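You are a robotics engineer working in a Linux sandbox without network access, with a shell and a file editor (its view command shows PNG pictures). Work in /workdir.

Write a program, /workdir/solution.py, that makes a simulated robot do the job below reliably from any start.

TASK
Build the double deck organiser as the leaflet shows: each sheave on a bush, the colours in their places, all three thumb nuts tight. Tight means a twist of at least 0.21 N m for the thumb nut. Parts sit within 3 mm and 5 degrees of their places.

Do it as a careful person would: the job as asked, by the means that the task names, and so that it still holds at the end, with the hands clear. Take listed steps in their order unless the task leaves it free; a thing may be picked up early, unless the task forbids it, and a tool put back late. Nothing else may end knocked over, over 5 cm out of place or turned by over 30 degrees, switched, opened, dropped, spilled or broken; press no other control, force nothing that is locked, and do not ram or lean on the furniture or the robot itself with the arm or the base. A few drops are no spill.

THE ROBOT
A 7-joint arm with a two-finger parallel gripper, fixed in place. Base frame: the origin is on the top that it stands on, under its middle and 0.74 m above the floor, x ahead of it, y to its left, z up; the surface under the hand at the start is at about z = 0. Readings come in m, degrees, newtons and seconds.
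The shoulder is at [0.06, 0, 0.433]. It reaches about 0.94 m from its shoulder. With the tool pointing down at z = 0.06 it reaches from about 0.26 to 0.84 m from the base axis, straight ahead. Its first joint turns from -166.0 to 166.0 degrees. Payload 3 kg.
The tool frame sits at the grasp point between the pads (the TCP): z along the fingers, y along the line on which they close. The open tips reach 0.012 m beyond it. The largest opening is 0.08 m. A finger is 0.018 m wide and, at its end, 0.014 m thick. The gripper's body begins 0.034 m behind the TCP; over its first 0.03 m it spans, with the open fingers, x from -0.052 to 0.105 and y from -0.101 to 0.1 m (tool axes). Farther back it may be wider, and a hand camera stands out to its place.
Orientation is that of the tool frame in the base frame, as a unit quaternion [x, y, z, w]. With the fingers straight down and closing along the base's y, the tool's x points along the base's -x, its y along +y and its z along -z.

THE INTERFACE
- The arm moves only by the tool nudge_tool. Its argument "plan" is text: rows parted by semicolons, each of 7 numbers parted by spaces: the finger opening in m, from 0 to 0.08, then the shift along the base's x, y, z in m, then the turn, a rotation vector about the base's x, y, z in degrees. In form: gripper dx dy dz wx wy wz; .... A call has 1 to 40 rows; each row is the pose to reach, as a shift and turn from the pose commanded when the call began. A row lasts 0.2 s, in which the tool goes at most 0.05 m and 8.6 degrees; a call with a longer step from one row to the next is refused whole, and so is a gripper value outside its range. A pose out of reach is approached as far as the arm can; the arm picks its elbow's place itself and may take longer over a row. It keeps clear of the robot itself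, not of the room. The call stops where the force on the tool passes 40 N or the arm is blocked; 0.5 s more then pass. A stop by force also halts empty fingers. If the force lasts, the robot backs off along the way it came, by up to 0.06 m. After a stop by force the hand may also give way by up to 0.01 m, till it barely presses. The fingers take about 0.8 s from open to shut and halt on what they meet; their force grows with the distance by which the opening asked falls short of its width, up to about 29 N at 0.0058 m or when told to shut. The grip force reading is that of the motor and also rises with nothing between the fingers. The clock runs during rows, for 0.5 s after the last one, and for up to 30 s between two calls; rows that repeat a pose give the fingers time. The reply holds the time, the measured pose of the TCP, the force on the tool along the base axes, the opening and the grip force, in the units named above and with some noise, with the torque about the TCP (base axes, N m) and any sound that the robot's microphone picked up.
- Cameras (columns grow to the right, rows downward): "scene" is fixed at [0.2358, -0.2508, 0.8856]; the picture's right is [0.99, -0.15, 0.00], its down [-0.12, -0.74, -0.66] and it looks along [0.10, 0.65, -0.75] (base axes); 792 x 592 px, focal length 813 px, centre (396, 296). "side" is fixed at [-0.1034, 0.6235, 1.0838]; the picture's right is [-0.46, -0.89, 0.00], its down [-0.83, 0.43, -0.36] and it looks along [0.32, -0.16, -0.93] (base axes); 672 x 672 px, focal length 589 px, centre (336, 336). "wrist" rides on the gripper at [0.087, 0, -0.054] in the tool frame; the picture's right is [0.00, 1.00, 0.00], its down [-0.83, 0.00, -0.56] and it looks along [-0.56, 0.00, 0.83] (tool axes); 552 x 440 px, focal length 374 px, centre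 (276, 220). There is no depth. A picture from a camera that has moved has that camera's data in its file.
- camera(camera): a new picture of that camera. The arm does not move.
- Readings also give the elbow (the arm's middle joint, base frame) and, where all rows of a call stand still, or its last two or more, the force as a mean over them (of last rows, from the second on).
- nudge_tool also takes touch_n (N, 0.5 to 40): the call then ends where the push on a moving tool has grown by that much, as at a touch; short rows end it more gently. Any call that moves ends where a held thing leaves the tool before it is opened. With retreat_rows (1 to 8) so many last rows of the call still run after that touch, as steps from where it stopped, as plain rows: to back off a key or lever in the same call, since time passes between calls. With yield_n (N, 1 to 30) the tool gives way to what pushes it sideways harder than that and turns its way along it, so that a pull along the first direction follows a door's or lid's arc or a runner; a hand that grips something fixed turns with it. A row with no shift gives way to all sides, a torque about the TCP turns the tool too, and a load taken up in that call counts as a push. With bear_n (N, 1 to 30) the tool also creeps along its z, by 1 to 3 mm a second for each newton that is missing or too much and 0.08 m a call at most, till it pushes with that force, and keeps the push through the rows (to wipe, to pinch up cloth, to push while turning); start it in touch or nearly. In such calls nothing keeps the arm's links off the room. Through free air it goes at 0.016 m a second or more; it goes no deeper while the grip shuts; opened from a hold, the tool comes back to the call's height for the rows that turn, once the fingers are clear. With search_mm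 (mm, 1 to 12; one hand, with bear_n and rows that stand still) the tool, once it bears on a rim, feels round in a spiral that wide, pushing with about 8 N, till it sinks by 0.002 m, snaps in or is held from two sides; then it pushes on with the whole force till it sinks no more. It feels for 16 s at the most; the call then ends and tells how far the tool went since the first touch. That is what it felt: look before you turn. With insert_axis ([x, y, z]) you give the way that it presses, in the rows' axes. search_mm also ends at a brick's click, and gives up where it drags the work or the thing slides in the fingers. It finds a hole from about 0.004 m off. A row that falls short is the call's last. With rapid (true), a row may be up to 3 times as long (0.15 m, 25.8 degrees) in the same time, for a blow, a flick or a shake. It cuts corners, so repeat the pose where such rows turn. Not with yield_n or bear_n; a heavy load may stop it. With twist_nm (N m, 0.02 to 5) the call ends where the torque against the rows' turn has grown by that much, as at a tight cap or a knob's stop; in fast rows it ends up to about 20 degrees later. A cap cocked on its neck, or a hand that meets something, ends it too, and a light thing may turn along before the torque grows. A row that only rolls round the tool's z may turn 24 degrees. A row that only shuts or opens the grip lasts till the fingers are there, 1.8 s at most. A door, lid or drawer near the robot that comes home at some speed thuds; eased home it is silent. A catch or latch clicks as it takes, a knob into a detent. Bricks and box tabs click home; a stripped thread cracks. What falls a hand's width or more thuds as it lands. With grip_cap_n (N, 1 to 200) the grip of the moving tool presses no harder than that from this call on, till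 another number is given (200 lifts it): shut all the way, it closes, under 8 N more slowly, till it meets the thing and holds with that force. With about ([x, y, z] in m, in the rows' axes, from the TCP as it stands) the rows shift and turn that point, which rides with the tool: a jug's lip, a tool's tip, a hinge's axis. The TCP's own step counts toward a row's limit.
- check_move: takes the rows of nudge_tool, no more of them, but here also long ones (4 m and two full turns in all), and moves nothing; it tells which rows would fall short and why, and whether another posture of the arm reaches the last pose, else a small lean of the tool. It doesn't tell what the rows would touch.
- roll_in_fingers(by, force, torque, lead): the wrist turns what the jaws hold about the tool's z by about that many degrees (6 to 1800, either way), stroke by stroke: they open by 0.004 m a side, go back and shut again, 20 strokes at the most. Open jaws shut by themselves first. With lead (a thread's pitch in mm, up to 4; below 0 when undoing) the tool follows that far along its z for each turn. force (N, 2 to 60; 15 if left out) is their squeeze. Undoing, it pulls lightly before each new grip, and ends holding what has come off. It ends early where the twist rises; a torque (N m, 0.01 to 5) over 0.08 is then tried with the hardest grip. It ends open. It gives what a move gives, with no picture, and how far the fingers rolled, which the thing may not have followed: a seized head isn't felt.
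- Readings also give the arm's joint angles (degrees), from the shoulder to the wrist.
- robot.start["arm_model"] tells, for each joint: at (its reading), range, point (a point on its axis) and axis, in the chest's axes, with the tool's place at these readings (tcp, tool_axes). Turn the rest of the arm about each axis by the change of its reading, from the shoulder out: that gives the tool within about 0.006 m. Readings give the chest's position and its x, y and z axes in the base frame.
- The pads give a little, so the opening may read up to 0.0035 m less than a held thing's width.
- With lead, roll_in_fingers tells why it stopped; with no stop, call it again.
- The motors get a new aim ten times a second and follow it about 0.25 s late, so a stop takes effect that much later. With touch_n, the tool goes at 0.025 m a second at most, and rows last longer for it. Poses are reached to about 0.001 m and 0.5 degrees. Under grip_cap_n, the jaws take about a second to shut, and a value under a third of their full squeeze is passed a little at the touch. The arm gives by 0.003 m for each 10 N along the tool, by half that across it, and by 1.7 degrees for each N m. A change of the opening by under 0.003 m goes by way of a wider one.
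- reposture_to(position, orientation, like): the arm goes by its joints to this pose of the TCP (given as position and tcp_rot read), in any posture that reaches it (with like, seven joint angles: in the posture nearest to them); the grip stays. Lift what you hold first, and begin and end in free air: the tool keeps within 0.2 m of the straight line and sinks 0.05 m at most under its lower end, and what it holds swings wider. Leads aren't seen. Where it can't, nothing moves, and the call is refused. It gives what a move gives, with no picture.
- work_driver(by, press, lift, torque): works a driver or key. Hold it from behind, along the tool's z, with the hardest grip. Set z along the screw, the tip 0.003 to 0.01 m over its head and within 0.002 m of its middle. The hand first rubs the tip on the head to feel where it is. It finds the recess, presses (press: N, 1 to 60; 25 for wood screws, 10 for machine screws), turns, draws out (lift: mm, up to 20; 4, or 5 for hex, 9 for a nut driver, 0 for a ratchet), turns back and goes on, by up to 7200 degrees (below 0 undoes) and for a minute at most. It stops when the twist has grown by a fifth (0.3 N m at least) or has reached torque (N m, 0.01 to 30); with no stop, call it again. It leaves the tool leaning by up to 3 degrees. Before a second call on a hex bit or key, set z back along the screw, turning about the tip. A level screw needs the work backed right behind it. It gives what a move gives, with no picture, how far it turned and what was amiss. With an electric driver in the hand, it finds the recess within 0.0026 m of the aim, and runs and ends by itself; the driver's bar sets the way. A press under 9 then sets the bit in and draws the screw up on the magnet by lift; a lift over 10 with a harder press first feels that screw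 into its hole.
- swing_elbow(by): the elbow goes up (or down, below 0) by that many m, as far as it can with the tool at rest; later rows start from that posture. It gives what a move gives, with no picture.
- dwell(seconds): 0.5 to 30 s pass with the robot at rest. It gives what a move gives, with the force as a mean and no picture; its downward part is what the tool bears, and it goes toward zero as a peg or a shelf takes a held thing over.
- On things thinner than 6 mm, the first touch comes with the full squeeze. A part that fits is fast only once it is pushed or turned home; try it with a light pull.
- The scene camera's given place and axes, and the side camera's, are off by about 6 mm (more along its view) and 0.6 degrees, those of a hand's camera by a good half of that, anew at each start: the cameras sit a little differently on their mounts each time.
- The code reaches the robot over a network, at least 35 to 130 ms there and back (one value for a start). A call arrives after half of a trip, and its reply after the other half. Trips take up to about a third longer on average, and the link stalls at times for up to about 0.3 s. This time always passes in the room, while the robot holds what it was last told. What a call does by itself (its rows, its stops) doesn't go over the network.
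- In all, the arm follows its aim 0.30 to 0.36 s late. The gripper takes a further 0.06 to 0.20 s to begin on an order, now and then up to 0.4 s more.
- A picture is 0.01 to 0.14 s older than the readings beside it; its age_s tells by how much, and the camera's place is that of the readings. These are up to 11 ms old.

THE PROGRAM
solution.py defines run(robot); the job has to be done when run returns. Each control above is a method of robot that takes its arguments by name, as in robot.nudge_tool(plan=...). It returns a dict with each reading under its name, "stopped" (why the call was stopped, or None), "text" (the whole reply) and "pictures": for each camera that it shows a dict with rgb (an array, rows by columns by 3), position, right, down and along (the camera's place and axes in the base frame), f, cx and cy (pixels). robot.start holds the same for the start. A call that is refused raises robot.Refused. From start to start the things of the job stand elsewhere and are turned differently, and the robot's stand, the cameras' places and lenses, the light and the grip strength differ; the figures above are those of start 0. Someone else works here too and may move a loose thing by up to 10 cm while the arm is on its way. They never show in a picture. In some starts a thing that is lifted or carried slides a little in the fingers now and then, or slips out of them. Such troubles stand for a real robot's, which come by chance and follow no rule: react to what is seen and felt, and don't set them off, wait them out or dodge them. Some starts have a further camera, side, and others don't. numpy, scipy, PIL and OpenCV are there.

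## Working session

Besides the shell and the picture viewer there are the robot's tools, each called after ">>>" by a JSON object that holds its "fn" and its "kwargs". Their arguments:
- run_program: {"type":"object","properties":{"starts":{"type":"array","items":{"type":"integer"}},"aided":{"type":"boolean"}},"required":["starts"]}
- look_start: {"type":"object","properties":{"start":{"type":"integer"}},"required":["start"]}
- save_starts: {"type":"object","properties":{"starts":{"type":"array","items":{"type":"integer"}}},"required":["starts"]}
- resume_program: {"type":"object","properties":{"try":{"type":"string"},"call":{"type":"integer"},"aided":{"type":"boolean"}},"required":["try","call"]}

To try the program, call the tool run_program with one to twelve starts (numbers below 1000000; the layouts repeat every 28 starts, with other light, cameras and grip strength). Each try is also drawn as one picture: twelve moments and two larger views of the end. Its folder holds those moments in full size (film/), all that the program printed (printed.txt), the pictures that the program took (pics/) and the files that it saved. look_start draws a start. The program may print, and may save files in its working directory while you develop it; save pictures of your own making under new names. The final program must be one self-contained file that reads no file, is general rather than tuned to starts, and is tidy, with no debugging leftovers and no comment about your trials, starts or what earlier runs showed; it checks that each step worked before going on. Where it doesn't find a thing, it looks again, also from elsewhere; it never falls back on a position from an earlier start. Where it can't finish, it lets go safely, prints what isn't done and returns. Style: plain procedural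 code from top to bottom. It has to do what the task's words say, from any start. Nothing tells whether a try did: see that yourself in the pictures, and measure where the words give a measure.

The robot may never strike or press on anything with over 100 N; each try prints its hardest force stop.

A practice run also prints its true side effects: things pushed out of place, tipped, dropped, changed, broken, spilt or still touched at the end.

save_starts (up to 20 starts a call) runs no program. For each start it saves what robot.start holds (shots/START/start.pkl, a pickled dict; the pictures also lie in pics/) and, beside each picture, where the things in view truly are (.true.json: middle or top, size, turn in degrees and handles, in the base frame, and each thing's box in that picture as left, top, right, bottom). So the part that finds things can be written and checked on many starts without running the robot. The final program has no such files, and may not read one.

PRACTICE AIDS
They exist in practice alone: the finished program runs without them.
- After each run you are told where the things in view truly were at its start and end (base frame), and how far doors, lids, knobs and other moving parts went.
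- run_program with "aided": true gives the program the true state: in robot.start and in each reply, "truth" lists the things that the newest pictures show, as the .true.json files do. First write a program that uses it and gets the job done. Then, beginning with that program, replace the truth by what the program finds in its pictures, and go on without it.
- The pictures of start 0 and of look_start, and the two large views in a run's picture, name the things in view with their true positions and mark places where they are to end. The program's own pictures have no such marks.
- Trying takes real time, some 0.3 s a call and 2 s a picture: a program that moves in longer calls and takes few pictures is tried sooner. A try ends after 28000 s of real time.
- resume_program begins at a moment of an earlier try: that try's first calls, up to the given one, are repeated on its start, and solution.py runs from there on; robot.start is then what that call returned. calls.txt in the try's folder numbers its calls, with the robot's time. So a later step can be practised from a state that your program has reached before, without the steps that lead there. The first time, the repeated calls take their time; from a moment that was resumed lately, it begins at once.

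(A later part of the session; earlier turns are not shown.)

```bash
cd /workdir; cat runs/024_start27/nut.txt | cut -c1-200 | head -150
```

```text
sweep 0.062 1 grip 37.6
  0.0 0.4 [0.03 0.14 0.17] 0.0266 [-0.5, -0.7, 1.1] None
  2.0 -1.5 [0.35 0.35 0.07] 0.0266 [0.3, 0.1, -0.6] 
  4.0 -3.4 [0.41 0.14 0.06] 0.0264 [1.2, 0.1, -0.4] None
  6.0 -5.6 [0.49 0.37 0.18] 0.0265 [0.0, -0.8, 0.9] 
  8.0 -7.6 [0.44 0.28 0.16] 0.0265 [0.3, -0.1, 0.5] None
  10.0 -9.4 [0.41 0.37 0.1 ] 0.0268 [0.8, -0.5, -0.2] 
  12.0 -11.5 [0.37 0.25 0.01] 0.0271 [0.2, -0.5, 0.1] None
  14.0 -13.7 [ 0.32 -0.02 -0.02] 0.0271 [-0.1, 0.9, 1.0] 
  16.0 -15.6 [ 0.29  0.1  -0.01] 0.0271 [0.6, 1.2, 0.2] None
  18.0 -17.6 [ 0.26 -0.06  0.11] 0.0271 [0.2, 0.4, 0.2] 
  20.0 -19.7 [0.15 0.12 0.06] 0.0271 [-4.0, 1.2, 1.1] None
  22.0 -21.8 [ 0.12 -0.12  0.08] 0.0271 [0.4, -0.2, 0.5] 
  24.0 -23.7 [ 0.17  0.06 -0.04] 0.027 [0.1, 1.9, -0.3] None
  26.0 -25.9 [ 0.06 -0.21 -0.03] 0.0269 [-1.2, 0.1, 1.7] 
  28.0 -28.2 [ 0.01 -0.13 -0.21] 0.0267 [0.1, -1.0, 0.5] None
  open None
sweep 0.0 -1 grip 38.2
  0.0 0.1 [-0.04 -0.06  0.01] 0.0266 [-1.0, -0.7, -0.4] 43.0
  2.0 1.9 [-0.26 -0.02 -0.02] 0.0266 [0.0, -0.9, 0.2] 
  4.0 4.1 [-0.21 -0.18  0.04] 0.0266 [-0.4, -0.2, 0.5] 47.0
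  6.0 6.1 [-0.1  -0.12 -0.02] 0.0266 [-0.5, -1.1, 2.0] 
  8.0 8.1 [-0.07 -0.05 -0.05] 0.0266 [1.0, -1.0, -0.2] 51.0
  10.0 10.3 [-0.07  0.02 -0.06] 0.0266 [0.6, 0.1, 0.0] 
  12.0 12.3 [-0.09  0.01 -0.05] 0.0266 [-1.0, 0.9, 0.2] 56.0
  14.0 14.2 [-0.07 -0.01  0.  ] 0.0266 [0.3, 0.6, 0.2] 
  16.0 16.2 [-0.05 -0.02 -0.02] 0.0266 [0.4, 0.4, -0.6] 60.0
  18.0 18.3 [-0.05 -0.05 -0.01] 0.0266 [0.6, 0.2, -0.8] 
  20.0 20.3 [-0.04 -0.01 -0.01] 0.0266 [0.5, -0.3, 0.8] 64.0
  22.0 22.2 [-0.02 -0.03  0.  ] 0.0266 [0.4, 1.0, -0.6] 
  24.0 24.3 [-0.05 -0.04 -0.02] 0.0266 [-0.5, -0.2, 0.3] 68.0
  26.0 26.4 [-0.05 -0.02  0.  ] 0.0266 [0.0, 0.2, 0.4] 
  28.0 28.4 [-0.03 -0.05 -0.06] 0.0266 [0.4, -0.3, 0.1] 72.0
  open 74.0
sweep 0.0 -1 grip 38.1
  0.0 0.4 [-0.01 -0.03 -0.02] 0.0268 [1.6, -0.2, -0.1] 74.0
  2.0 2.1 [-0.03 -0.01  0.  ] 0.0268 [0.1, 0.7, 0.0] 
  4.0 4.2 [ 0.   -0.03  0.  ] 0.0268 [0.5, -0.2, -0.1] 78.0
  6.0 6.3 [-0.02 -0.04 -0.03] 0.0268 [-0.2, 0.5, 0.4] 
  8.0 8.4 [-0.02 -0.06 -0.04] 0.0268 [0.2, 0.4, 0.2] 82.0
  10.0 10.3 [-0.06 -0.07 -0.06] 0.0268 [-0.2, 0.3, -0.7] 
  12.0 12.3 [0.   0.01 0.01] 0.0268 [-0.9, 0.3, 0.4] 86.0
  14.0 14.3 [-0.03  0.01 -0.04] 0.0268 [0.1, -1.0, 0.2] 
  16.0 16.2 [-0.03 -0.04 -0.01] 0.0268 [-0.2, 0.2, 0.2] 90.0
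  18.0 18.4 [-0.02 -0.02 -0.02] 0.0268 [-0.8, -0.5, 0.6] 
  20.0 20.1 [-0.05 -0.03 -0.05] 0.0268 [0.6, 0.5, -1.2] 94.0
  22.0 22.1 [ 0.01 -0.01  0.  ] 0.0268 [-0.9, -0.1, 0.2] 
  24.0 24.0 [-0.01 -0.03  0.01] 0.0268 [0.6, -0.4, 1.1] 98.0
  26.0 26.1 [-0.01 -0.01 -0.03] 0.0268 [-0.3, 0.8, 0.2] 
  28.0 28.1 [-0.02 -0.03 -0.04] 0.0268 [0.0, -0.6, 0.5] 102.0
  open 104.0
sweep 0.0 1 grip 38.0
  0.0 0.4 [ 0.03  0.02 -0.01] 0.0265 [-2.7, 0.0, 0.3] 104.0
  2.0 -1.5 [ 0.05  0.03 -0.02] 0.0265 [0.1, -0.9, 0.6] 
  4.0 -3.8 [0.05 0.02 0.  ] 0.0265 [-0.2, 0.6, 0.3] 100.0
  6.0 -6.0 [0.01 0.01 0.01] 0.0265 [-1.1, -0.5, 1.1] 
  8.0 -7.6 [ 0.04 -0.02  0.04] 0.0265 [-0.8, -0.5, 0.9] 96.0
  10.0 -9.7 [ 0.01  0.01 -0.05] 0.0265 [-0.1, 0.7, 0.6] 
  12.0 -11.8 [ 0.02 -0.01 -0.03] 0.0265 [-0.2, 1.3, 0.1] 92.0
  14.0 -13.8 [-0.02 -0.01 -0.01] 0.0265 [-0.1, -0.8, 0.2] 
  16.0 -15.9 [ 0.05  0.04 -0.02] 0.0265 [-0.9, -1.0, 0.6] 88.0
  18.0 -17.5 [ 0.05 -0.03 -0.05] 0.0265 [0.1, -1.0, 0.2] 
  20.0 -19.6 [ 0.01  0.01 -0.03] 0.0265 [0.8, -0.8, -0.1] 84.0
  22.0 -21.8 [ 0.    0.   -0.02] 0.0265 [-0.5, -0.6, 1.3] 
  24.0 -23.7 [0.02 0.02 0.06] 0.0265 [-0.5, -0.4, -0.2] 81.0
  26.0 -25.8 [0.02 0.01 0.  ] 0.0265 [-0.5, -0.5, 0.5] 
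  28.0 -27.5 [ 0.03  0.   -0.02] 0.0265 [0.1, -1.1, -0.3] 77.0
  open 75.0
sweep 0.0 1 grip 38.2
  0.0 0.0 [-0.03 -0.03  0.  ] 0.0264 [0.2, -2.4, 0.0] 75.0
  2.0 -1.5 [ 0.04  0.04 -0.01] 0.0264 [-3.0, -3.2, 0.4] 
  4.0 -3.5 [0.01 0.04 0.02] 0.0264 [0.0, 0.1, -0.1] 71.0
  6.0 -5.6 [0.02 0.03 0.07] 0.0264 [-2.2, -1.6, 0.5] 
  8.0 -7.6 [0.02 0.02 0.  ] 0.0264 [-3.4, -1.1, 1.1] 67.0
  10.0 -9.9 [0.03 0.   0.01] 0.0264 [-4.0, -2.5, 1.6] 
  12.0 -11.8 [0.05 0.04 0.05] 0.0264 [-2.1, -3.1, 1.0] 63.0
  14.0 -13.8 [0.08 0.01 0.01] 0.0264 [-2.9, -2.1, 1.9] 
  16.0 -15.7 [ 0.03  0.07 -0.03] 0.0264 [-2.8, -2.7, 1.0] 59.0
  18.0 -17.9 [0.09 0.03 0.05] 0.0264 [-3.8, -1.9, 0.3] 
  20.0 -19.4 [0.04 0.06 0.06] 0.0264 [-3.6, -2.0, 2.0] 55.0
  22.0 -21.5 [ 0.09 -0.05  0.05] 0.0264 [-3.0, -3.0, 0.8] 
  24.0 -23.6 [ 0.09  0.03 -0.06] 0.0264 [-1.9, -2.2, 0.9] 51.0
  26.0 -25.6 [ 0.17  0.15 -0.02] 0.0264 [-2.6, -1.7, 0.1] 
  28.0 -27.6 [0.15 0.09 0.08] 0.0264 [-3.0, -1.7, 0.2] 48.0
  open 46.0
sweep -0.062 1 grip 38.1
  0.0 0.6 [ 0.02  0.09 -0.01] 0.0274 [-4.3, -0.8, 1.4] -4.0
  2.0 -1.7 [0.27 0.13 0.08] 0.0274 [-1.2, 0.6, 1.2] 
  4.0 -3.6 [ 0.18 -0.02 -0.09] 0.0274 [1.4, 0.2, -0.1] -4.0
  6.0 -5.7 [ 0.2  -0.01  0.01] 0.0274 [-0.7, -0.1, -0.4] 
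  8.0 -7.9 [ 0.1  -0.07 -0.07] 0.0274 [-1.7, 2.7, 0.4] -4.0
  10.0 -9.9 [ 0.11 -0.14 -0.12] 0.0273 [1.5, -0.2, 0.4] 
  12.0 -12.1 [ 0.12  0.06 -0.16] 0.027 [-0.3, 0.8, 1.5] -4.0
  14.0 -13.8 [-0.07 -0.2  -0.28] 0.0266 [0.2, -0.6, 0.8] 
  16.0 -15.9 [-0.02 -0.17 -0.21] 0.0265 [1.1, 0.4, 0.2] -3.0
  18.0 -17.6 [ 0.06  0.11 -0.17] 0.0265 [0.9, -0.3, 0.6] 
  20.0 -19.6 [0.24 0.04 0.  ] 0.0265 [0.5, 0.9, 1.3] -3.0
  22.0 -21.5 [0.39 0.35 0.08] 0.0265 [1.7, 0.9, 0.0] 
  24.0 -23.3 [0.45 0.25 0.11] 0.0266 [1.0, -1.4, -0.1] -5.0
  26.0 -25.5 [0.45 0.25 0.32] 0.0265 [-0.7, 0.0, 0.4] 
  28.0 -27.4 [0.37 0.28 0.24] 0.0266 [0.0, 0.7, 0.0] -6.0
  open -7.0
sweep -0.062 -1 grip 38.0
  0.0 0.4 [0.13 0.17 0.01] 0.0269 [1.2, -1.4, 1.7] -7.0
  2.0 2.5 [-0.05  0.16  0.18] 0.0269 [-0.3, -1.0, 1.5] 
  4.0 4.4 [0.03 0.2  0.24] 0.0265 [0.2, 1.0, 1.3] -7.0
  6.0 6.3 [-0.07  0.11  0.08] 0.0264 [-0.1, 0.4, -0.2] 
  8.0 8.2 [-0.12 -0.12 -0.01] 0.0264 [0.4, -0.1, -0.1] -7.0
  10.0 10.1 [-0.3  -0.17 -0.09] 0.0264 [-0.2, -0.7, -0.4] 
  12.0 11.9 [-0.34 -0.23 -0.14] 0.0264 [-0.3, -0.4, 1.3] -5.0
  14.0 13.9 [-0.36 -0.11 -0.06] 0.0264 [-0.9, -0.5, 0.6] 
  16.0 16.0 [-0.3  -0.19 -0.08] 0.0264 [0.9, 0.7, 0.9] -1.0
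  18.0 17.9 [-0.24 -0.05 -0.2 ] 0.0264 [-0.3, 0.1, 0.4] 
  20.0 20.3 [-0.28 -0.08 -0.03] 0.0264 [-0.1, -0.6, 0.3] 3.0
  22.0 22.1 [-0.21 -0.19 -0.08] 0.0264 [1.0, -0.3, -0.7] 
  24.0 24.0 [-0.09 -0.02 -0.09] 0.0264 [0.7, 0.6, 0.0] 7.0
  26.0 25.9 [-0.17 -0.09 -0.1 ] 0.0264 [1.4, 0.5, 0.3] 
  28.0 28.1 [-0.09 -0.03 -0.06] 0.0264 [-0.3, 0.2, 1.0] 12.0
  open 14.0
```

```bash
cd /workdir; cat src/i_work.py; cat src/z_nut.py; cat mk.sh
```

```text
# ---------------------------------------------------------------- keeping track of the parts

def forget(job, part):
    job["parts"] = [other for other in job["parts"] if other is not part]


def missing(job, name):
    return sum(part["name"] == name for part in job["parts"]) < sum(step[0] == name for step in job["steps"])


def level_finds(job, views, centre, half, with_plates):
    """The parts that these views show standing level round a place, unless something hides them."""
    found = find_rings(views, centre, half, 0.001, job["tint"])
    if with_plates:
        found += find_plates(views, centre, half, 0.002, job["tint"])
    heights, eyes = solid_heights(dict(job, parts=[])), np.array([view["eye"] for view in views])
    return [part for part in sift_finds(job, found) if in_sight(job["room"], heights, eyes, part["at"] + 0.014 * UP).any()]


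def update_parts(job, views, found):
    """Forget the parts that have left their places, and take in the finds that make up for missing ones."""
    for part in job["parts"]:
        table, seen = table_votes(views, 0.7 * body(part)[None] + 0.3 * part["at"])
        doubted = table.sum() > 0.3 * seen.sum() + 3 or any(
            other["name"] == part["name"] and overlap(part, other) for other in found)
        if doubted and pin_down(views, part, 0.004)["score"] < 0.35:
            forget(job, part)
    for part in found:
        if missing(job, part["name"]) and not any(overlap(part, other) for other in job["parts"]):
            job["parts"].append(part)


def could_lie(job, kind, places):
    """For each place, whether a part's middle could be there: clear of the solid things, and borne by something."""
    under = cells(job["room"], places)
    floor = solid_heights(job).clip(0)[under]
    support = cv2.dilate(height_map(job).clip(0), disc(15))[under]
    return ((places[:, 2] > floor + HEIGHT[kind] / 2 - 0.003) & (places[:, 2] < support + WIDTH[kind] / 2 + 0.005)
            & (np.hypot(*places[:, :2].T) < 0.95))


def believable(job, views, found, least):
    """The finds that fit the pictures and what is known of the table; of those in one place, the best."""
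    kept = []
    for part, possible in zip(found, could_lie(job, found[0]["kind"], np.array([part["at"] for part in found]))):
        if (possible and part["score"] > least and all(np.linalg.norm(part["at"] - other["at"]) > 0.012 for other in kept)
                and has_its_colour(views, part)):
            kept.append(part)
    return kept


def find_fallen(job, views, name, centre):
    """The likeliest parts of this name round a place, in any pose."""
    kind = name.split()[-1]
    grid = level_grid(centre, 0.08 if kind == "plate" else 0.22, 0.004, HEIGHT[kind] / 2)
    spots = (grid[:, :, None] + np.arange(0.0, 0.095, 0.004)[:, None] * UP).reshape(-1, 3)
    spots = spots[could_lie(job, kind, spots)]
    if not len(spots):
        return []
    views = [without_long_edges(view, kind, centre) for view in views]
    if kind != "plate":
        spots = spots[np.argsort(-roundness(views, kind, spots))[:{"bush": 3000, "nut": 5000, "sheave": 15000}[kind]]]
    count = min(40000 + 10 * len(spots), 160000)
    return believable(job, views, find_poses(views, name, spots, count, job["base"][2], 20.0), 0.3)


def refit(job, views, part):
    """The whole pose of a part, from close views of where it was expected. None if it is not there."""
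    spots = part["at"] + np.mgrid[-3:4, -3:4, -3:4].reshape(3, -1).T * 0.004
    views = [without_hidden(job["room"], solid_heights(job), without_long_edges(view, part["kind"], part["at"]), part["at"][2])
             for view in views]
    found = believable(job, views, find_poses(views, part["name"], spots, 12000, bearing(part["axes"][:, 0]), 3.0), 0.4)
    return dict(found[0], tries=part["tries"]) if found else None


def inspect(job, part):
    """Look at a part closely from three sides. None if it is not there."""
    forget(job, part)
    views = look_round(job, part["at"], part["at"][2] + 0.17, 3)
    seen = refit(job, views, part) if views else None
    trace(job, "inspect", views=[views], part=part, seen=seen, name=part["name"], parts=job["parts"], built=job["built"])
    if seen:
        job["parts"].append(seen)
        carve_rack(job["room"], views, seen)
    return seen


def search_places(job, centre):
    """Places to look at, from a centre outward over the table."""
    grid = level_grid(centre, 0.6, 0.2, 0.008, job["base"][2]).reshape(-1, 3)
    near_table = cv2.dilate((job["room"]["bare"] & job["room"]["open"]).astype(np.uint8), disc(40))[cells(job["room"], grid)]
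    heights = solid_heights(job)[cells(job["room"], grid)]
    places = grid[(near_table > 0) & (heights < 0.1) & (np.linalg.norm(grid[:, :2] - job["base"][:2], axis=1) < 0.55)]
    return [np.r_[centre[:2], 0.008], *sorted(places, key=lambda place: np.linalg.norm(place[:2] - centre[:2]))[:14]]


def search(job, name):
    """Look for a part where it was last, and then farther off. None if it is nowhere to be seen."""
    centre = job["base"] if job["lost"] is None else job["lost"]
    job["lost"], ruled_out = None, []
    set_fingers(job, 0.08)
    for place in search_places(job, centre):
        place[2] += np.clip(height_map(job)[cells(job["room"], place)], 0.0, STUD_TOP)
        views = look_round(job, place, 0.32, 3)
        if not views:
            continue
        found = level_finds(job, views, place, 0.26, "plate" in name)
        known = [id(part) for part in job["parts"]]
        update_parts(job, views, found)
        for fallen in (False, True):
            if fallen:
                candidates = find_fallen(job, views, name, place)
            else:
                candidates = [part for part in job["parts"] if part["name"] == name and id(part) not in known]
            trace(job, "search", views=[views], found=candidates, name=name, place=np.round(place, 3), parts=job["parts"], built=job["built"])
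            for candidate in candidates[:3]:
                forget(job, candidate)
                if all(np.linalg.norm(candidate["at"] - other) > 0.008 for other in ruled_out):
                    part = inspect(job, candidate)
                    if part:
                        return part
                    ruled_out.append(candidate["at"])
    return None


def look_from_above(job, part):
    """The part as the camera shows it from over the grip. None unless that is plainly it."""
    views = [view_with_table(job)]
    seen = pin_down(views, part, 0.006)
    trace(job, "close", views=[views], part=part, seen=seen, shift=np.round(1e3 * (seen["at"] - part["at"]), 1))
    if seen["score"] < 0.55 or not has_its_colour(views, seen):
        return None
    forget(job, part)
    job["parts"].append(seen)
    return seen


def next_part(job, name, stud):
    """The part of this name to deal with next, freshly seen from close by. None if it is not found."""
    alike = [part for part in job["parts"] if part["name"] == name]
    if missing(job, name) and (job["lost"] is not None or not alike):
        part = search(job, name)
        return part if part and stud_through(job, part) in (None, stud) else None
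    if not alike:
        return None
    part = min(alike, key=lambda part: ({stud: 0, None: 1}.get(stud_through(job, part), 2), 0.5 * part["sure"]
                                        + 0.1 * part["tries"] + np.linalg.norm(part["at"][:2] - job["base"][:2])))
    choice = part["sure"] and hover_to_grip(job, part)
    seen = (choice and not choice["hidden"] and look_from_above(job, part)) or inspect(job, part)
    job["lost"] = None if seen else part["at"]
    return seen


# ---------------------------------------------------------------- picking up and setting down

def holds(job):
    return job["reading"]["opening"] > 0.003


def holds_squarely(job):
    return job["held"]["square"] and abs(job["reading"]["opening"] + 0.001 - job["held"]["width"]) < 0.003


def held_part(job):
    """The held part, where the fingers have it now."""
    axes = measured_axes(job)
    return dict(job["held"]["part"], at=job["reading"]["position"] + axes @ job["held"]["offset"], axes=axes @ job["held"]["axes"])


def check_for_loss(job):
    if job["held"] and not holds(job):
        print("the", job["held"]["part"]["name"], "left the fingers")
        trace(job, "LOSS", name=job["held"]["part"]["name"], pose=np.round(job["pose"], 3))
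        job["lost"], job["held"] = job["pose"][:3].copy(), None


def lower(job, pose, touch, step):
    """Go down to a pose, or till something is in the way. True if the tool got there."""
    return move(job, pose, step, touch_n=touch) or job["pose"][2] < pose[2] + 0.001


def rise_to(job, height):
    for _ in range(2):
        if job["pose"][2] < height - 0.002:
            move(job, lifted(job["pose"], height), 0.02)
            check_for_loss(job)


def view_of_hand(job):
    view = take_view(job)
    view["free"][:] = True
    return view


def close_on(job, part, width, square):
    """Shut the fingers on a part and note where it is between them. True if they hold it."""
    if abs(set_fingers(job, 0.0) + 0.001 - width) > (0.003 if square else 0.005):
        set_fingers(job, min(max(width, job["reading"]["opening"]) + 0.008, 0.08))
        return False
    axes = measured_axes(job)
    offset = (part["at"] - job["reading"]["position"]) @ axes * [1, 0, 1]
    job["held"] = {"part": part, "offset": offset, "axes": axes.T @ part["axes"], "width": width, "square": square,
                   "points": (body(part) - part["at"]) @ axes + offset, "grip": job["pose"].copy(),
                   "lean": lean_in_hand(part, job["pose"][None])[0]}
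    if square:
        job["held"]["axes"] = TOOL_DOWN
    return True


def check_grip(job):
    """See where along the pads the part has come to lie."""
    view, expected = view_of_hand(job), held_part(job)
    seen = pin_down([view], expected, 0.006)
    shift = (seen["at"] - expected["at"]) @ measured_axes(job) * (seen["score"] > 0.35)
    trace(job, "inhand", view=view, part=expected, shift=np.round(1e3 * shift, 2), score=round(seen["score"], 2))
    job["held"]["seen"] = job["held"]["offset"] + shift
    job["held"]["offset"][0] += shift[0] * (1.0 if abs(shift[0]) > 0.0012 else 0.5)


def check_slide(job):
    """See whether the part has slid down between the pads, and allow for it."""
    view, part = view_of_hand(job), held_part(job)
    drops = np.arange(-0.001, 0.012, 0.00025)
    places = job["reading"]["position"] + measured_axes(job) @ job["held"]["seen"] - drops[:, None] * UP
    scores = pose_scores([view], part["kind"], places, np.tile(part["axes"], (len(drops), 1, 1)), False)
    trace(job, "slide", view=view, part=part, drop=round(1e3 * drops[scores.argmax()], 2), score=round(scores.max(), 2))
    if scores.max() > 0.3 and drops[scores.argmax()] > 0.0008:
        job["held"]["offset"][2] += drops[scores.argmax()]


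def hover_over(job, choices):
    """Go over the best of these choices with the fingers opened to suit. None if there is none."""
    if choices and choices[0]["opening"] < job["opening"] - 0.0005:
        set_fingers(job, choices[0]["opening"])
    choice = go_to_best(job, choices, HOVER)
    if choice and abs(job["opening"] - choice["opening"]) > 0.0005:
        set_fingers(job, choice["opening"])
    return choice


def hover_to_grip(job, part):
    plain = [choice for choice in grip_choices(job, part, False) if choice["cost"] < 5.5 and choice["square"]]
    return hover_over(job, plain) or hover_over(job, grip_choices(job, part, True))


def drag(job, part):
    """Draw a part out of a place where the fingers cannot get round it."""
    choices = [choice for fingers in ((0.0, 0), (0.08, 1), (0.08, -1)) for choice in drag_choices(job, part, *fingers)]
    choice = hover_over(job, cheapest_first(choices))
    trace(job, "drag", name=part["name"], choice=choice)
    if not choice:
        return
    pose = choice["pose"]
    lower(job, shifted(pose, 0.02 * UP), 4.0, 0.02)
    if not move(job, shifted(pose, -0.004 * UP), 0.002, touch_n=3.0) and job["pose"][2] < pose[2] + 0.015:
        start = job["pose"].copy()
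        send(job, np.array([shifted(start, share * choice["way"]) for share in np.linspace(0, 1, 40)]),
             bear_n=3.0, insert_axis=[0.0, 0.0, -1.0])
        adopt_measured_pose(job)
        part["at"] = part["at"] + (job["pose"] - start)[:3] * [1, 1, 0]
    rise_to(job, pose[2] + HOVER)


def pick(job, part):
    """Grip a part and lift it, or else draw it into the open. True if it is in the hand."""
    choice = hover_to_grip(job, part)
    part["sure"], part["tries"] = False, part["tries"] + 1
    if not choice:
        if stud_through(job, part) is None:
            drag(job, part)
        return False
    pose = choice["pose"]
    trace(job, "grip", name=part["name"], cost=round(choice["cost"], 1), width=choice["width"], opening=round(choice["opening"], 3), square=choice["square"], pose=np.round(pose, 4))
    if (lower(job, shifted(pose, 0.02 * UP), 6.0, 0.02) and lower(job, pose, 4.0, 0.005)
            and close_on(job, part, choice["width"], choice["square"])):
        forget(job, part)
        if choice["square"]:
            check_grip(job)
    rise_to(job, pose[2] + HOVER)
    return job["held"] is not None


def let_go(job):
    job["held"] = None
    set_fingers(job, min(job["reading"]["opening"] + 0.009, 0.08))


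def set_down(job):
    """Put the held part on a clear spot of the table or, failing that, back where it was."""
    choice = go_to_best(job, set_down_choices(job), 0.05)
    if not choice and holds(job):
        choice = go_to_best(job, [{"pose": job["held"]["grip"]}], HOVER)
    trace(job, "setdown", choice=choice, lean=round(job["held"]["lean"]))
    if choice and lower(job, shifted(choice["pose"], 0.015 * UP), 6.0, 0.015):
        lower(job, shifted(choice["pose"], -0.002 * UP), 3.0, 0.003)
    check_for_loss(job)
    if choice and job["held"]:
        job["parts"].append(held_part(job))
        let_go(job)
    rise_to(job, 0.1)


# ---------------------------------------------------------------- putting the parts in their places

def over_stud(job, stud, height, offset):
    """Poses with a point of the tool at a height on a stud's line and the jaws across the row, the nearer first."""
    place = on_base(job["base"], [stud, 0.0, height])
    yaws = yaw_within_range(job["base"][2] + np.array([0.0, 180.0]), place)
    costs = abs(yaws - job["pose"][3]) + 9 * (abs(yaws - bearing(place) - np.mean(YAW_RANGE)) - 125).clip(0)
    poses = [np.r_[place, yaw, 0.0, 0.0] for yaw in yaws[np.argsort(costs)]]
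    return [shifted(pose, -tool_axes(pose) @ offset) for pose in poses]


def go_over_stud(job, stud, height, offset):
    return go_to_best(job, [{"pose": pose} for pose in over_stud(job, stud, height, offset)], 0.0) is not None


def foot(job):
    """The middle of the held part's underside, in the tool's frame."""
    return job["held"]["offset"] + HEIGHT[job["held"]["part"]["kind"]] / 2 * UP


def underside(job):
    return job["reading"]["position"][2] - foot(job)[2]


def bring_over(job, stud):
    """Carry the held part to just over its stud. True if it is still squarely in the hand."""
    if not (holds_squarely(job) and go_over_stud(job, stud, STUD_TOP + 0.018, foot(job)) and holds_squarely(job)):
        return False
    check_slide(job)
    lower(job, over_stud(job, stud, STUD_TOP + 0.004, foot(job))[0], 6.0, 0.006)
    return holds_squarely(job)


def rub(job):
    """Bear on the held part and work it about a little."""
    angles = np.linspace(0, 6 * np.pi, 36)
    wobble = np.zeros((len(angles), 6))
    wobble[:, 0], wobble[:, 1], wobble[:, 3] = 0.0012 * np.cos(angles), 0.0012 * np.sin(angles), 0.8 * np.sin(1.7 * angles)
    send(job, job["pose"] + abs(np.sin(angles / 6))[:, None] ** 0.5 * wobble, bear_n=8.0)


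def feel_down(job, stud, seat):
    """Feel the held part down its stud, working it free where it catches. True if it is well on."""
    kind = job["held"]["part"]["kind"]
    floor = max(NUT_START if kind == "nut" else seat, LOWEST_TCP - foot(job)[2])
    on = {"nut": NUT_START + 0.002, "sheave": seat + HEIGHT["bush"] - 0.004}.get(kind, STUD_TOP - 0.01)
    goal = over_stud(job, stud, floor - 0.001, foot(job))[0]
    catches = 0
    while catches < 4 and holds_squarely(job) and underside(job) > floor + 0.002:
        before = underside(job)
        move(job, goal, 0.003, touch_n=8.0)
        trace(job, "insert", name=job["held"]["part"]["name"], under=round(underside(job), 4), force=job["reading"]["force"], off=np.round(1e3 * (job["reading"]["position"] - goal[:3]), 1))
        if holds_squarely(job) and underside(job) > max(before - 0.001, floor + 0.002):
            catches += 1
            if catches % 2:
                send(job, np.array([job["pose"]] * 3), bear_n=8.0, search_mm=2.0 if underside(job) < on else 5.0)
            else:
                rub(job)
            adopt_measured_pose(job)
            trace(job, "catch", n=catches, stopped=job["reading"]["stopped"], under=round(underside(job), 4))
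        goal[:2] = job["pose"][:2]
    return holds_squarely(job) and underside(job) < on


def feel_top(job, part, stud, seat):
    """Press on a part with the finger tips, either side of the stud. How far is its top above where it belongs?"""
    top = seat + HEIGHT[part["kind"]]
    pose = over_stud(job, stud, top - 0.003, TIP * UP)[0]
    rise_to(job, max(job["pose"][2], top + TIP) + 0.018)
    job["opening"] = 0.028 if part["kind"] == "sheave" else 0.0135
    move(job, np.r_[pose[:2], job["pose"][2], pose[3:]], 0.015)
    set_fingers(job, job["opening"])
    touched = not move(job, pose, 0.003, touch_n=6.0) or job["reading"]["force"][2] > 2.5
    excess = job["reading"]["position"][2] - TIP - top
    trace(job, "feel", name=part["name"], excess=round(1e3 * excess, 1), force=job["reading"]["force"], touched=touched)
    rise_to(job, max(STUD_TOP + 0.04, job["pose"][2] + 0.02))
    return excess if touched else -1.0


def grip_again(job, part, stud, height):
    """Take hold of a part that sits on its stud with its underside at this height."""
    kind = part["kind"]
    part = dict(part, at=on_base(job["base"], [stud, 0.0, height + HEIGHT[kind] / 2]), axes=turn_z(job["base"][2]))
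    pose = over_stud(job, stud, max(height + 0.003 * (kind != "plate"), LOWEST_TCP - TIP), TIP * UP)[0]
    set_fingers(job, WIDTH[kind] + 0.014)
    move(job, np.r_[pose[:2], job["pose"][2], pose[3:]], 0.015)
    return lower(job, pose, 6.0, 0.005) and close_on(job, part, WIDTH[kind], True)


def roll(job, **how):
    """Turn the nut in the fingers. Why that ended early, or None."""
    job["reading"] = job["robot"].roll_in_fingers(force=25, **how)
    job["opening"] = job["reading"]["opening"]
    adopt_measured_pose(job)
    trace(job, "roll", rolled=job["reading"].get("fingers rolled"), stopped=job["reading"]["stopped"], pose=np.round(job["pose"], 4))
    return job["reading"]["stopped"]


def bears_twist(job, start, twist):
    """Grip the nut afresh and turn it on slowly. True if it resists with this twist."""
    set_fingers(job, 0.04)
    move(job, start)
    gripped = abs(set_fingers(job, 0.0) - WIDTH["nut"]) < 0.004
    borne = job["reading"]["ft_torque"][2]
    send(job, job["pose"] - np.arange(1, 41)[:, None] * [0, 0, 0, 0.4, 0, 0], twist_nm=max(twist - borne, 0.02))
    trace(job, "twist", before=borne, turned=round(job["pose"][3] - start[3], 2), stopped=job["reading"]["stopped"], after=job["reading"]["ft_torque"][2])
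    return gripped and "torque" in (job["reading"]["stopped"] or "")


def screw_down(job, seat):
    """Run the held nut down its stud and tighten it. True if it then bears the twist."""
    lowest = seat + foot(job)[2] - 0.0015
    job["held"] = None
    for _ in range(4):
        turn = (job["pose"][2] - lowest) * 1000 / PITCH * 360
        if turn < 90 or roll(job, by=min(turn, 1800), torque=TWISTS[0], lead=PITCH):
            break
    start = np.r_[job["pose"][:3], job["pose"][3] + 8, 0.0, 0.0]
    return any(bears_twist(job, start, twist) for twist in TWISTS)


def settle(job, part, stud, seat):
    """Leave a part on its stud and check it, taking it again if it is not home. True once it is."""
    nut = part["kind"] == "nut"
    for tries_left in (3, 2, 1, 0):
        tight = nut and job["held"] is not None and screw_down(job, seat)
        let_go(job)
        excess = feel_top(job, part, stud, seat)
        if abs(excess) < 0.0013 and tight == nut:
            home = on_base(job["base"], [stud, 0.0, seat + HEIGHT[part["kind"]] / 2])
            job["built"].append(body(dict(part, at=home, axes=turn_z(job["base"][2]))))
            return True
        if not tries_left or excess < -0.002 or not grip_again(job, part, stud, seat + excess):
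            break
        if tight:
            roll(job, by=-900, lead=-PITCH)
            set_fingers(job, 0.0)
        if not feel_down(job, stud, seat):
            break
    if not job["held"]:
        job["lost"] = job["pose"][:3].copy()
    return False


def put_on(job, part, stud, seat):
    """One try at getting a part from where it is to its place. True if it is felt to sit there."""
    if stud_through(job, part) == stud and part["axes"][2, 2] > 0.85:
        if not go_over_stud(job, stud, STUD_TOP + 0.035, TIP * UP):
            return False
        forget(job, part)
    elif not (pick(job, part) and bring_over(job, stud) and feel_down(job, stud, seat)):
        return False
    return settle(job, part, stud, seat)


def fit(job, name, stud, seat):
    """Put a part of this name in its place. False if that fails time and again."""
    unseen = 0
    for _ in range(20):
        part = next_part(job, name, stud)
        if part and put_on(job, part, stud, seat):
            return True
        check_for_loss(job)
        rise_to(job, STUD_TOP + 0.04)
        if job["held"]:
            set_down(job)
        unseen = 0 if part else unseen + 1
        if job["held"] or unseen > 4:
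            break
    return False


def get_to_know(job):
    """Find the base, the room round it and the parts. False if the base is not clearly seen."""
    base = locate_base(job)
    if base is None:
        return False
    wide, close = survey(job, base, WIDE_LOOKS), survey(job, base, CLOSE_LOOKS)
    matches = match_features(wide + close)
    if len(matches) < 5:
        return False
    job["mount"], base, support = calibrate(wide + close, matches, base)
    if support < 300:
        return False
    job["base"] = base = face_label(wide + close, base)
    job["tint"] = table = table_tint(wide + close, base)
    job["room"] = room = map_room(wide, matches, base, table)
    found = find_rings(wide, base, 0.55, 0.001, table) + find_plates(wide, base, 0.45, 0.002, table)
    job["parts"] = [dict(part, sure=True) for part in sift_finds(job, found)]
    map_other_things(room, wide, base, job["parts"])
    job["built"] = [on_base(base, block((-x, -y, 0), (x, y, z), 0.05)) for x, y, z in (WOOD, BED)]
    room["studs"] = heights_of(room, [on_base(base, drum(0.004, 0.0, STUD_TOP, 0.004) + [stud, 0, 0]) for stud in STUDS])
    trace(job, "survey", base=np.round(base, 4), support=support, n=len(job["parts"]), views=(wide, close), room=job["room"], parts=job["parts"], mount=job["mount"])
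    return True


def build(job):
    if any(get_to_know(job) for _ in range(3)):
        while job["steps"] and fit(job, *job["steps"][0]):
            job["steps"].pop(0)


def leave(job):
    if job["held"]:
        set_down(job)
    rise_to(job, 0.2)


def run(robot):
    steps = [(name, stud, seat) for names, seat in LAYERS for name, stud in zip(names, STUDS if len(names) == 3 else [0.0])]
    job = {"robot": robot, "reading": robot.start, "opening": 0.08, "mount": np.zeros(6), "steps": steps, "held": None, "lost": None}
    adopt_measured_pose(job)
    for stage in (build, leave):
        try:
            stage(job)
        except robot.Refused as refusal:
            print("the robot refused a call:", refusal)
    print("not done: " + ", ".join(step[0] for step in steps) if steps else "the organiser is built and its nuts are tight")

_leave = leave
def leave(job):
    if not job["steps"]:
        robot = job["robot"]; out = open("nut.txt", "w")
        def nut_yaw(stud):
            r = robot.camera(camera="wrist"); c = on_base(job["base"], [stud, 0, 0.071])
            T = [t for t in r["truth"] if t["name"] == "thumb nut" and np.linalg.norm(t["centre"] - c) < 0.01]
            return T[0]["yaw"] if T else None
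        def torque():
            v = [job["reading"]["ft_torque"][2]]
            for _ in range(2):
                job["reading"] = robot.dwell(seconds=0.5); v.append(job["reading"]["ft_torque"][2])
            return np.round(v, 2)
        def sweep(stud, sign, n, step):
            set_fingers(job, 0.04); set_fingers(job, 0.0); y0 = job["pose"][3]
            print("sweep", stud, sign, "grip", job["reading"]["gripper_force"], file=out)
            for k in range(n + 1):
                t = torque(); yaw = Rotation.from_matrix(measured_axes(job) @ TOOL_DOWN).as_euler("ZXY", degrees=True)[0]
                print(" ", k * step, round(wrap(yaw - y0), 1), t, job["reading"]["opening"], job["reading"]["force"], nut_yaw(stud) if k % 2 == 0 else "", file=out, flush=True)
                if abs(t.mean()) > 0.45: break
                send(job, (job["pose"] - [0, 0, 0, sign * step, 0, 0])[None])
            set_fingers(job, 0.04); print("  open", nut_yaw(stud), file=out); move(job, np.r_[job["pose"][:3], y0, 0, 0])
        for stud, plan in zip(STUDS, ((1,), (-1, -1, 1, 1), (1, -1))):
            go_over_stud(job, stud, STUD_TOP + 0.035, TIP * UP)
            grip_again(job, new_part("nut", UP, np.eye(3), 1), stud, 0.064); job["held"] = None
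            for sign in plan: sweep(stud, sign, 14, 2.0)
            rise_to(job, 0.13)
    _leave(job)
#!/bin/bash
cd /workdir; cat src/[a-y]_*.py src/z_dev.py > solution.py; python3 -m py_compile solution.py && python3 -m pyflakes solution.py 2>/dev/null; wc -l solution.py
```

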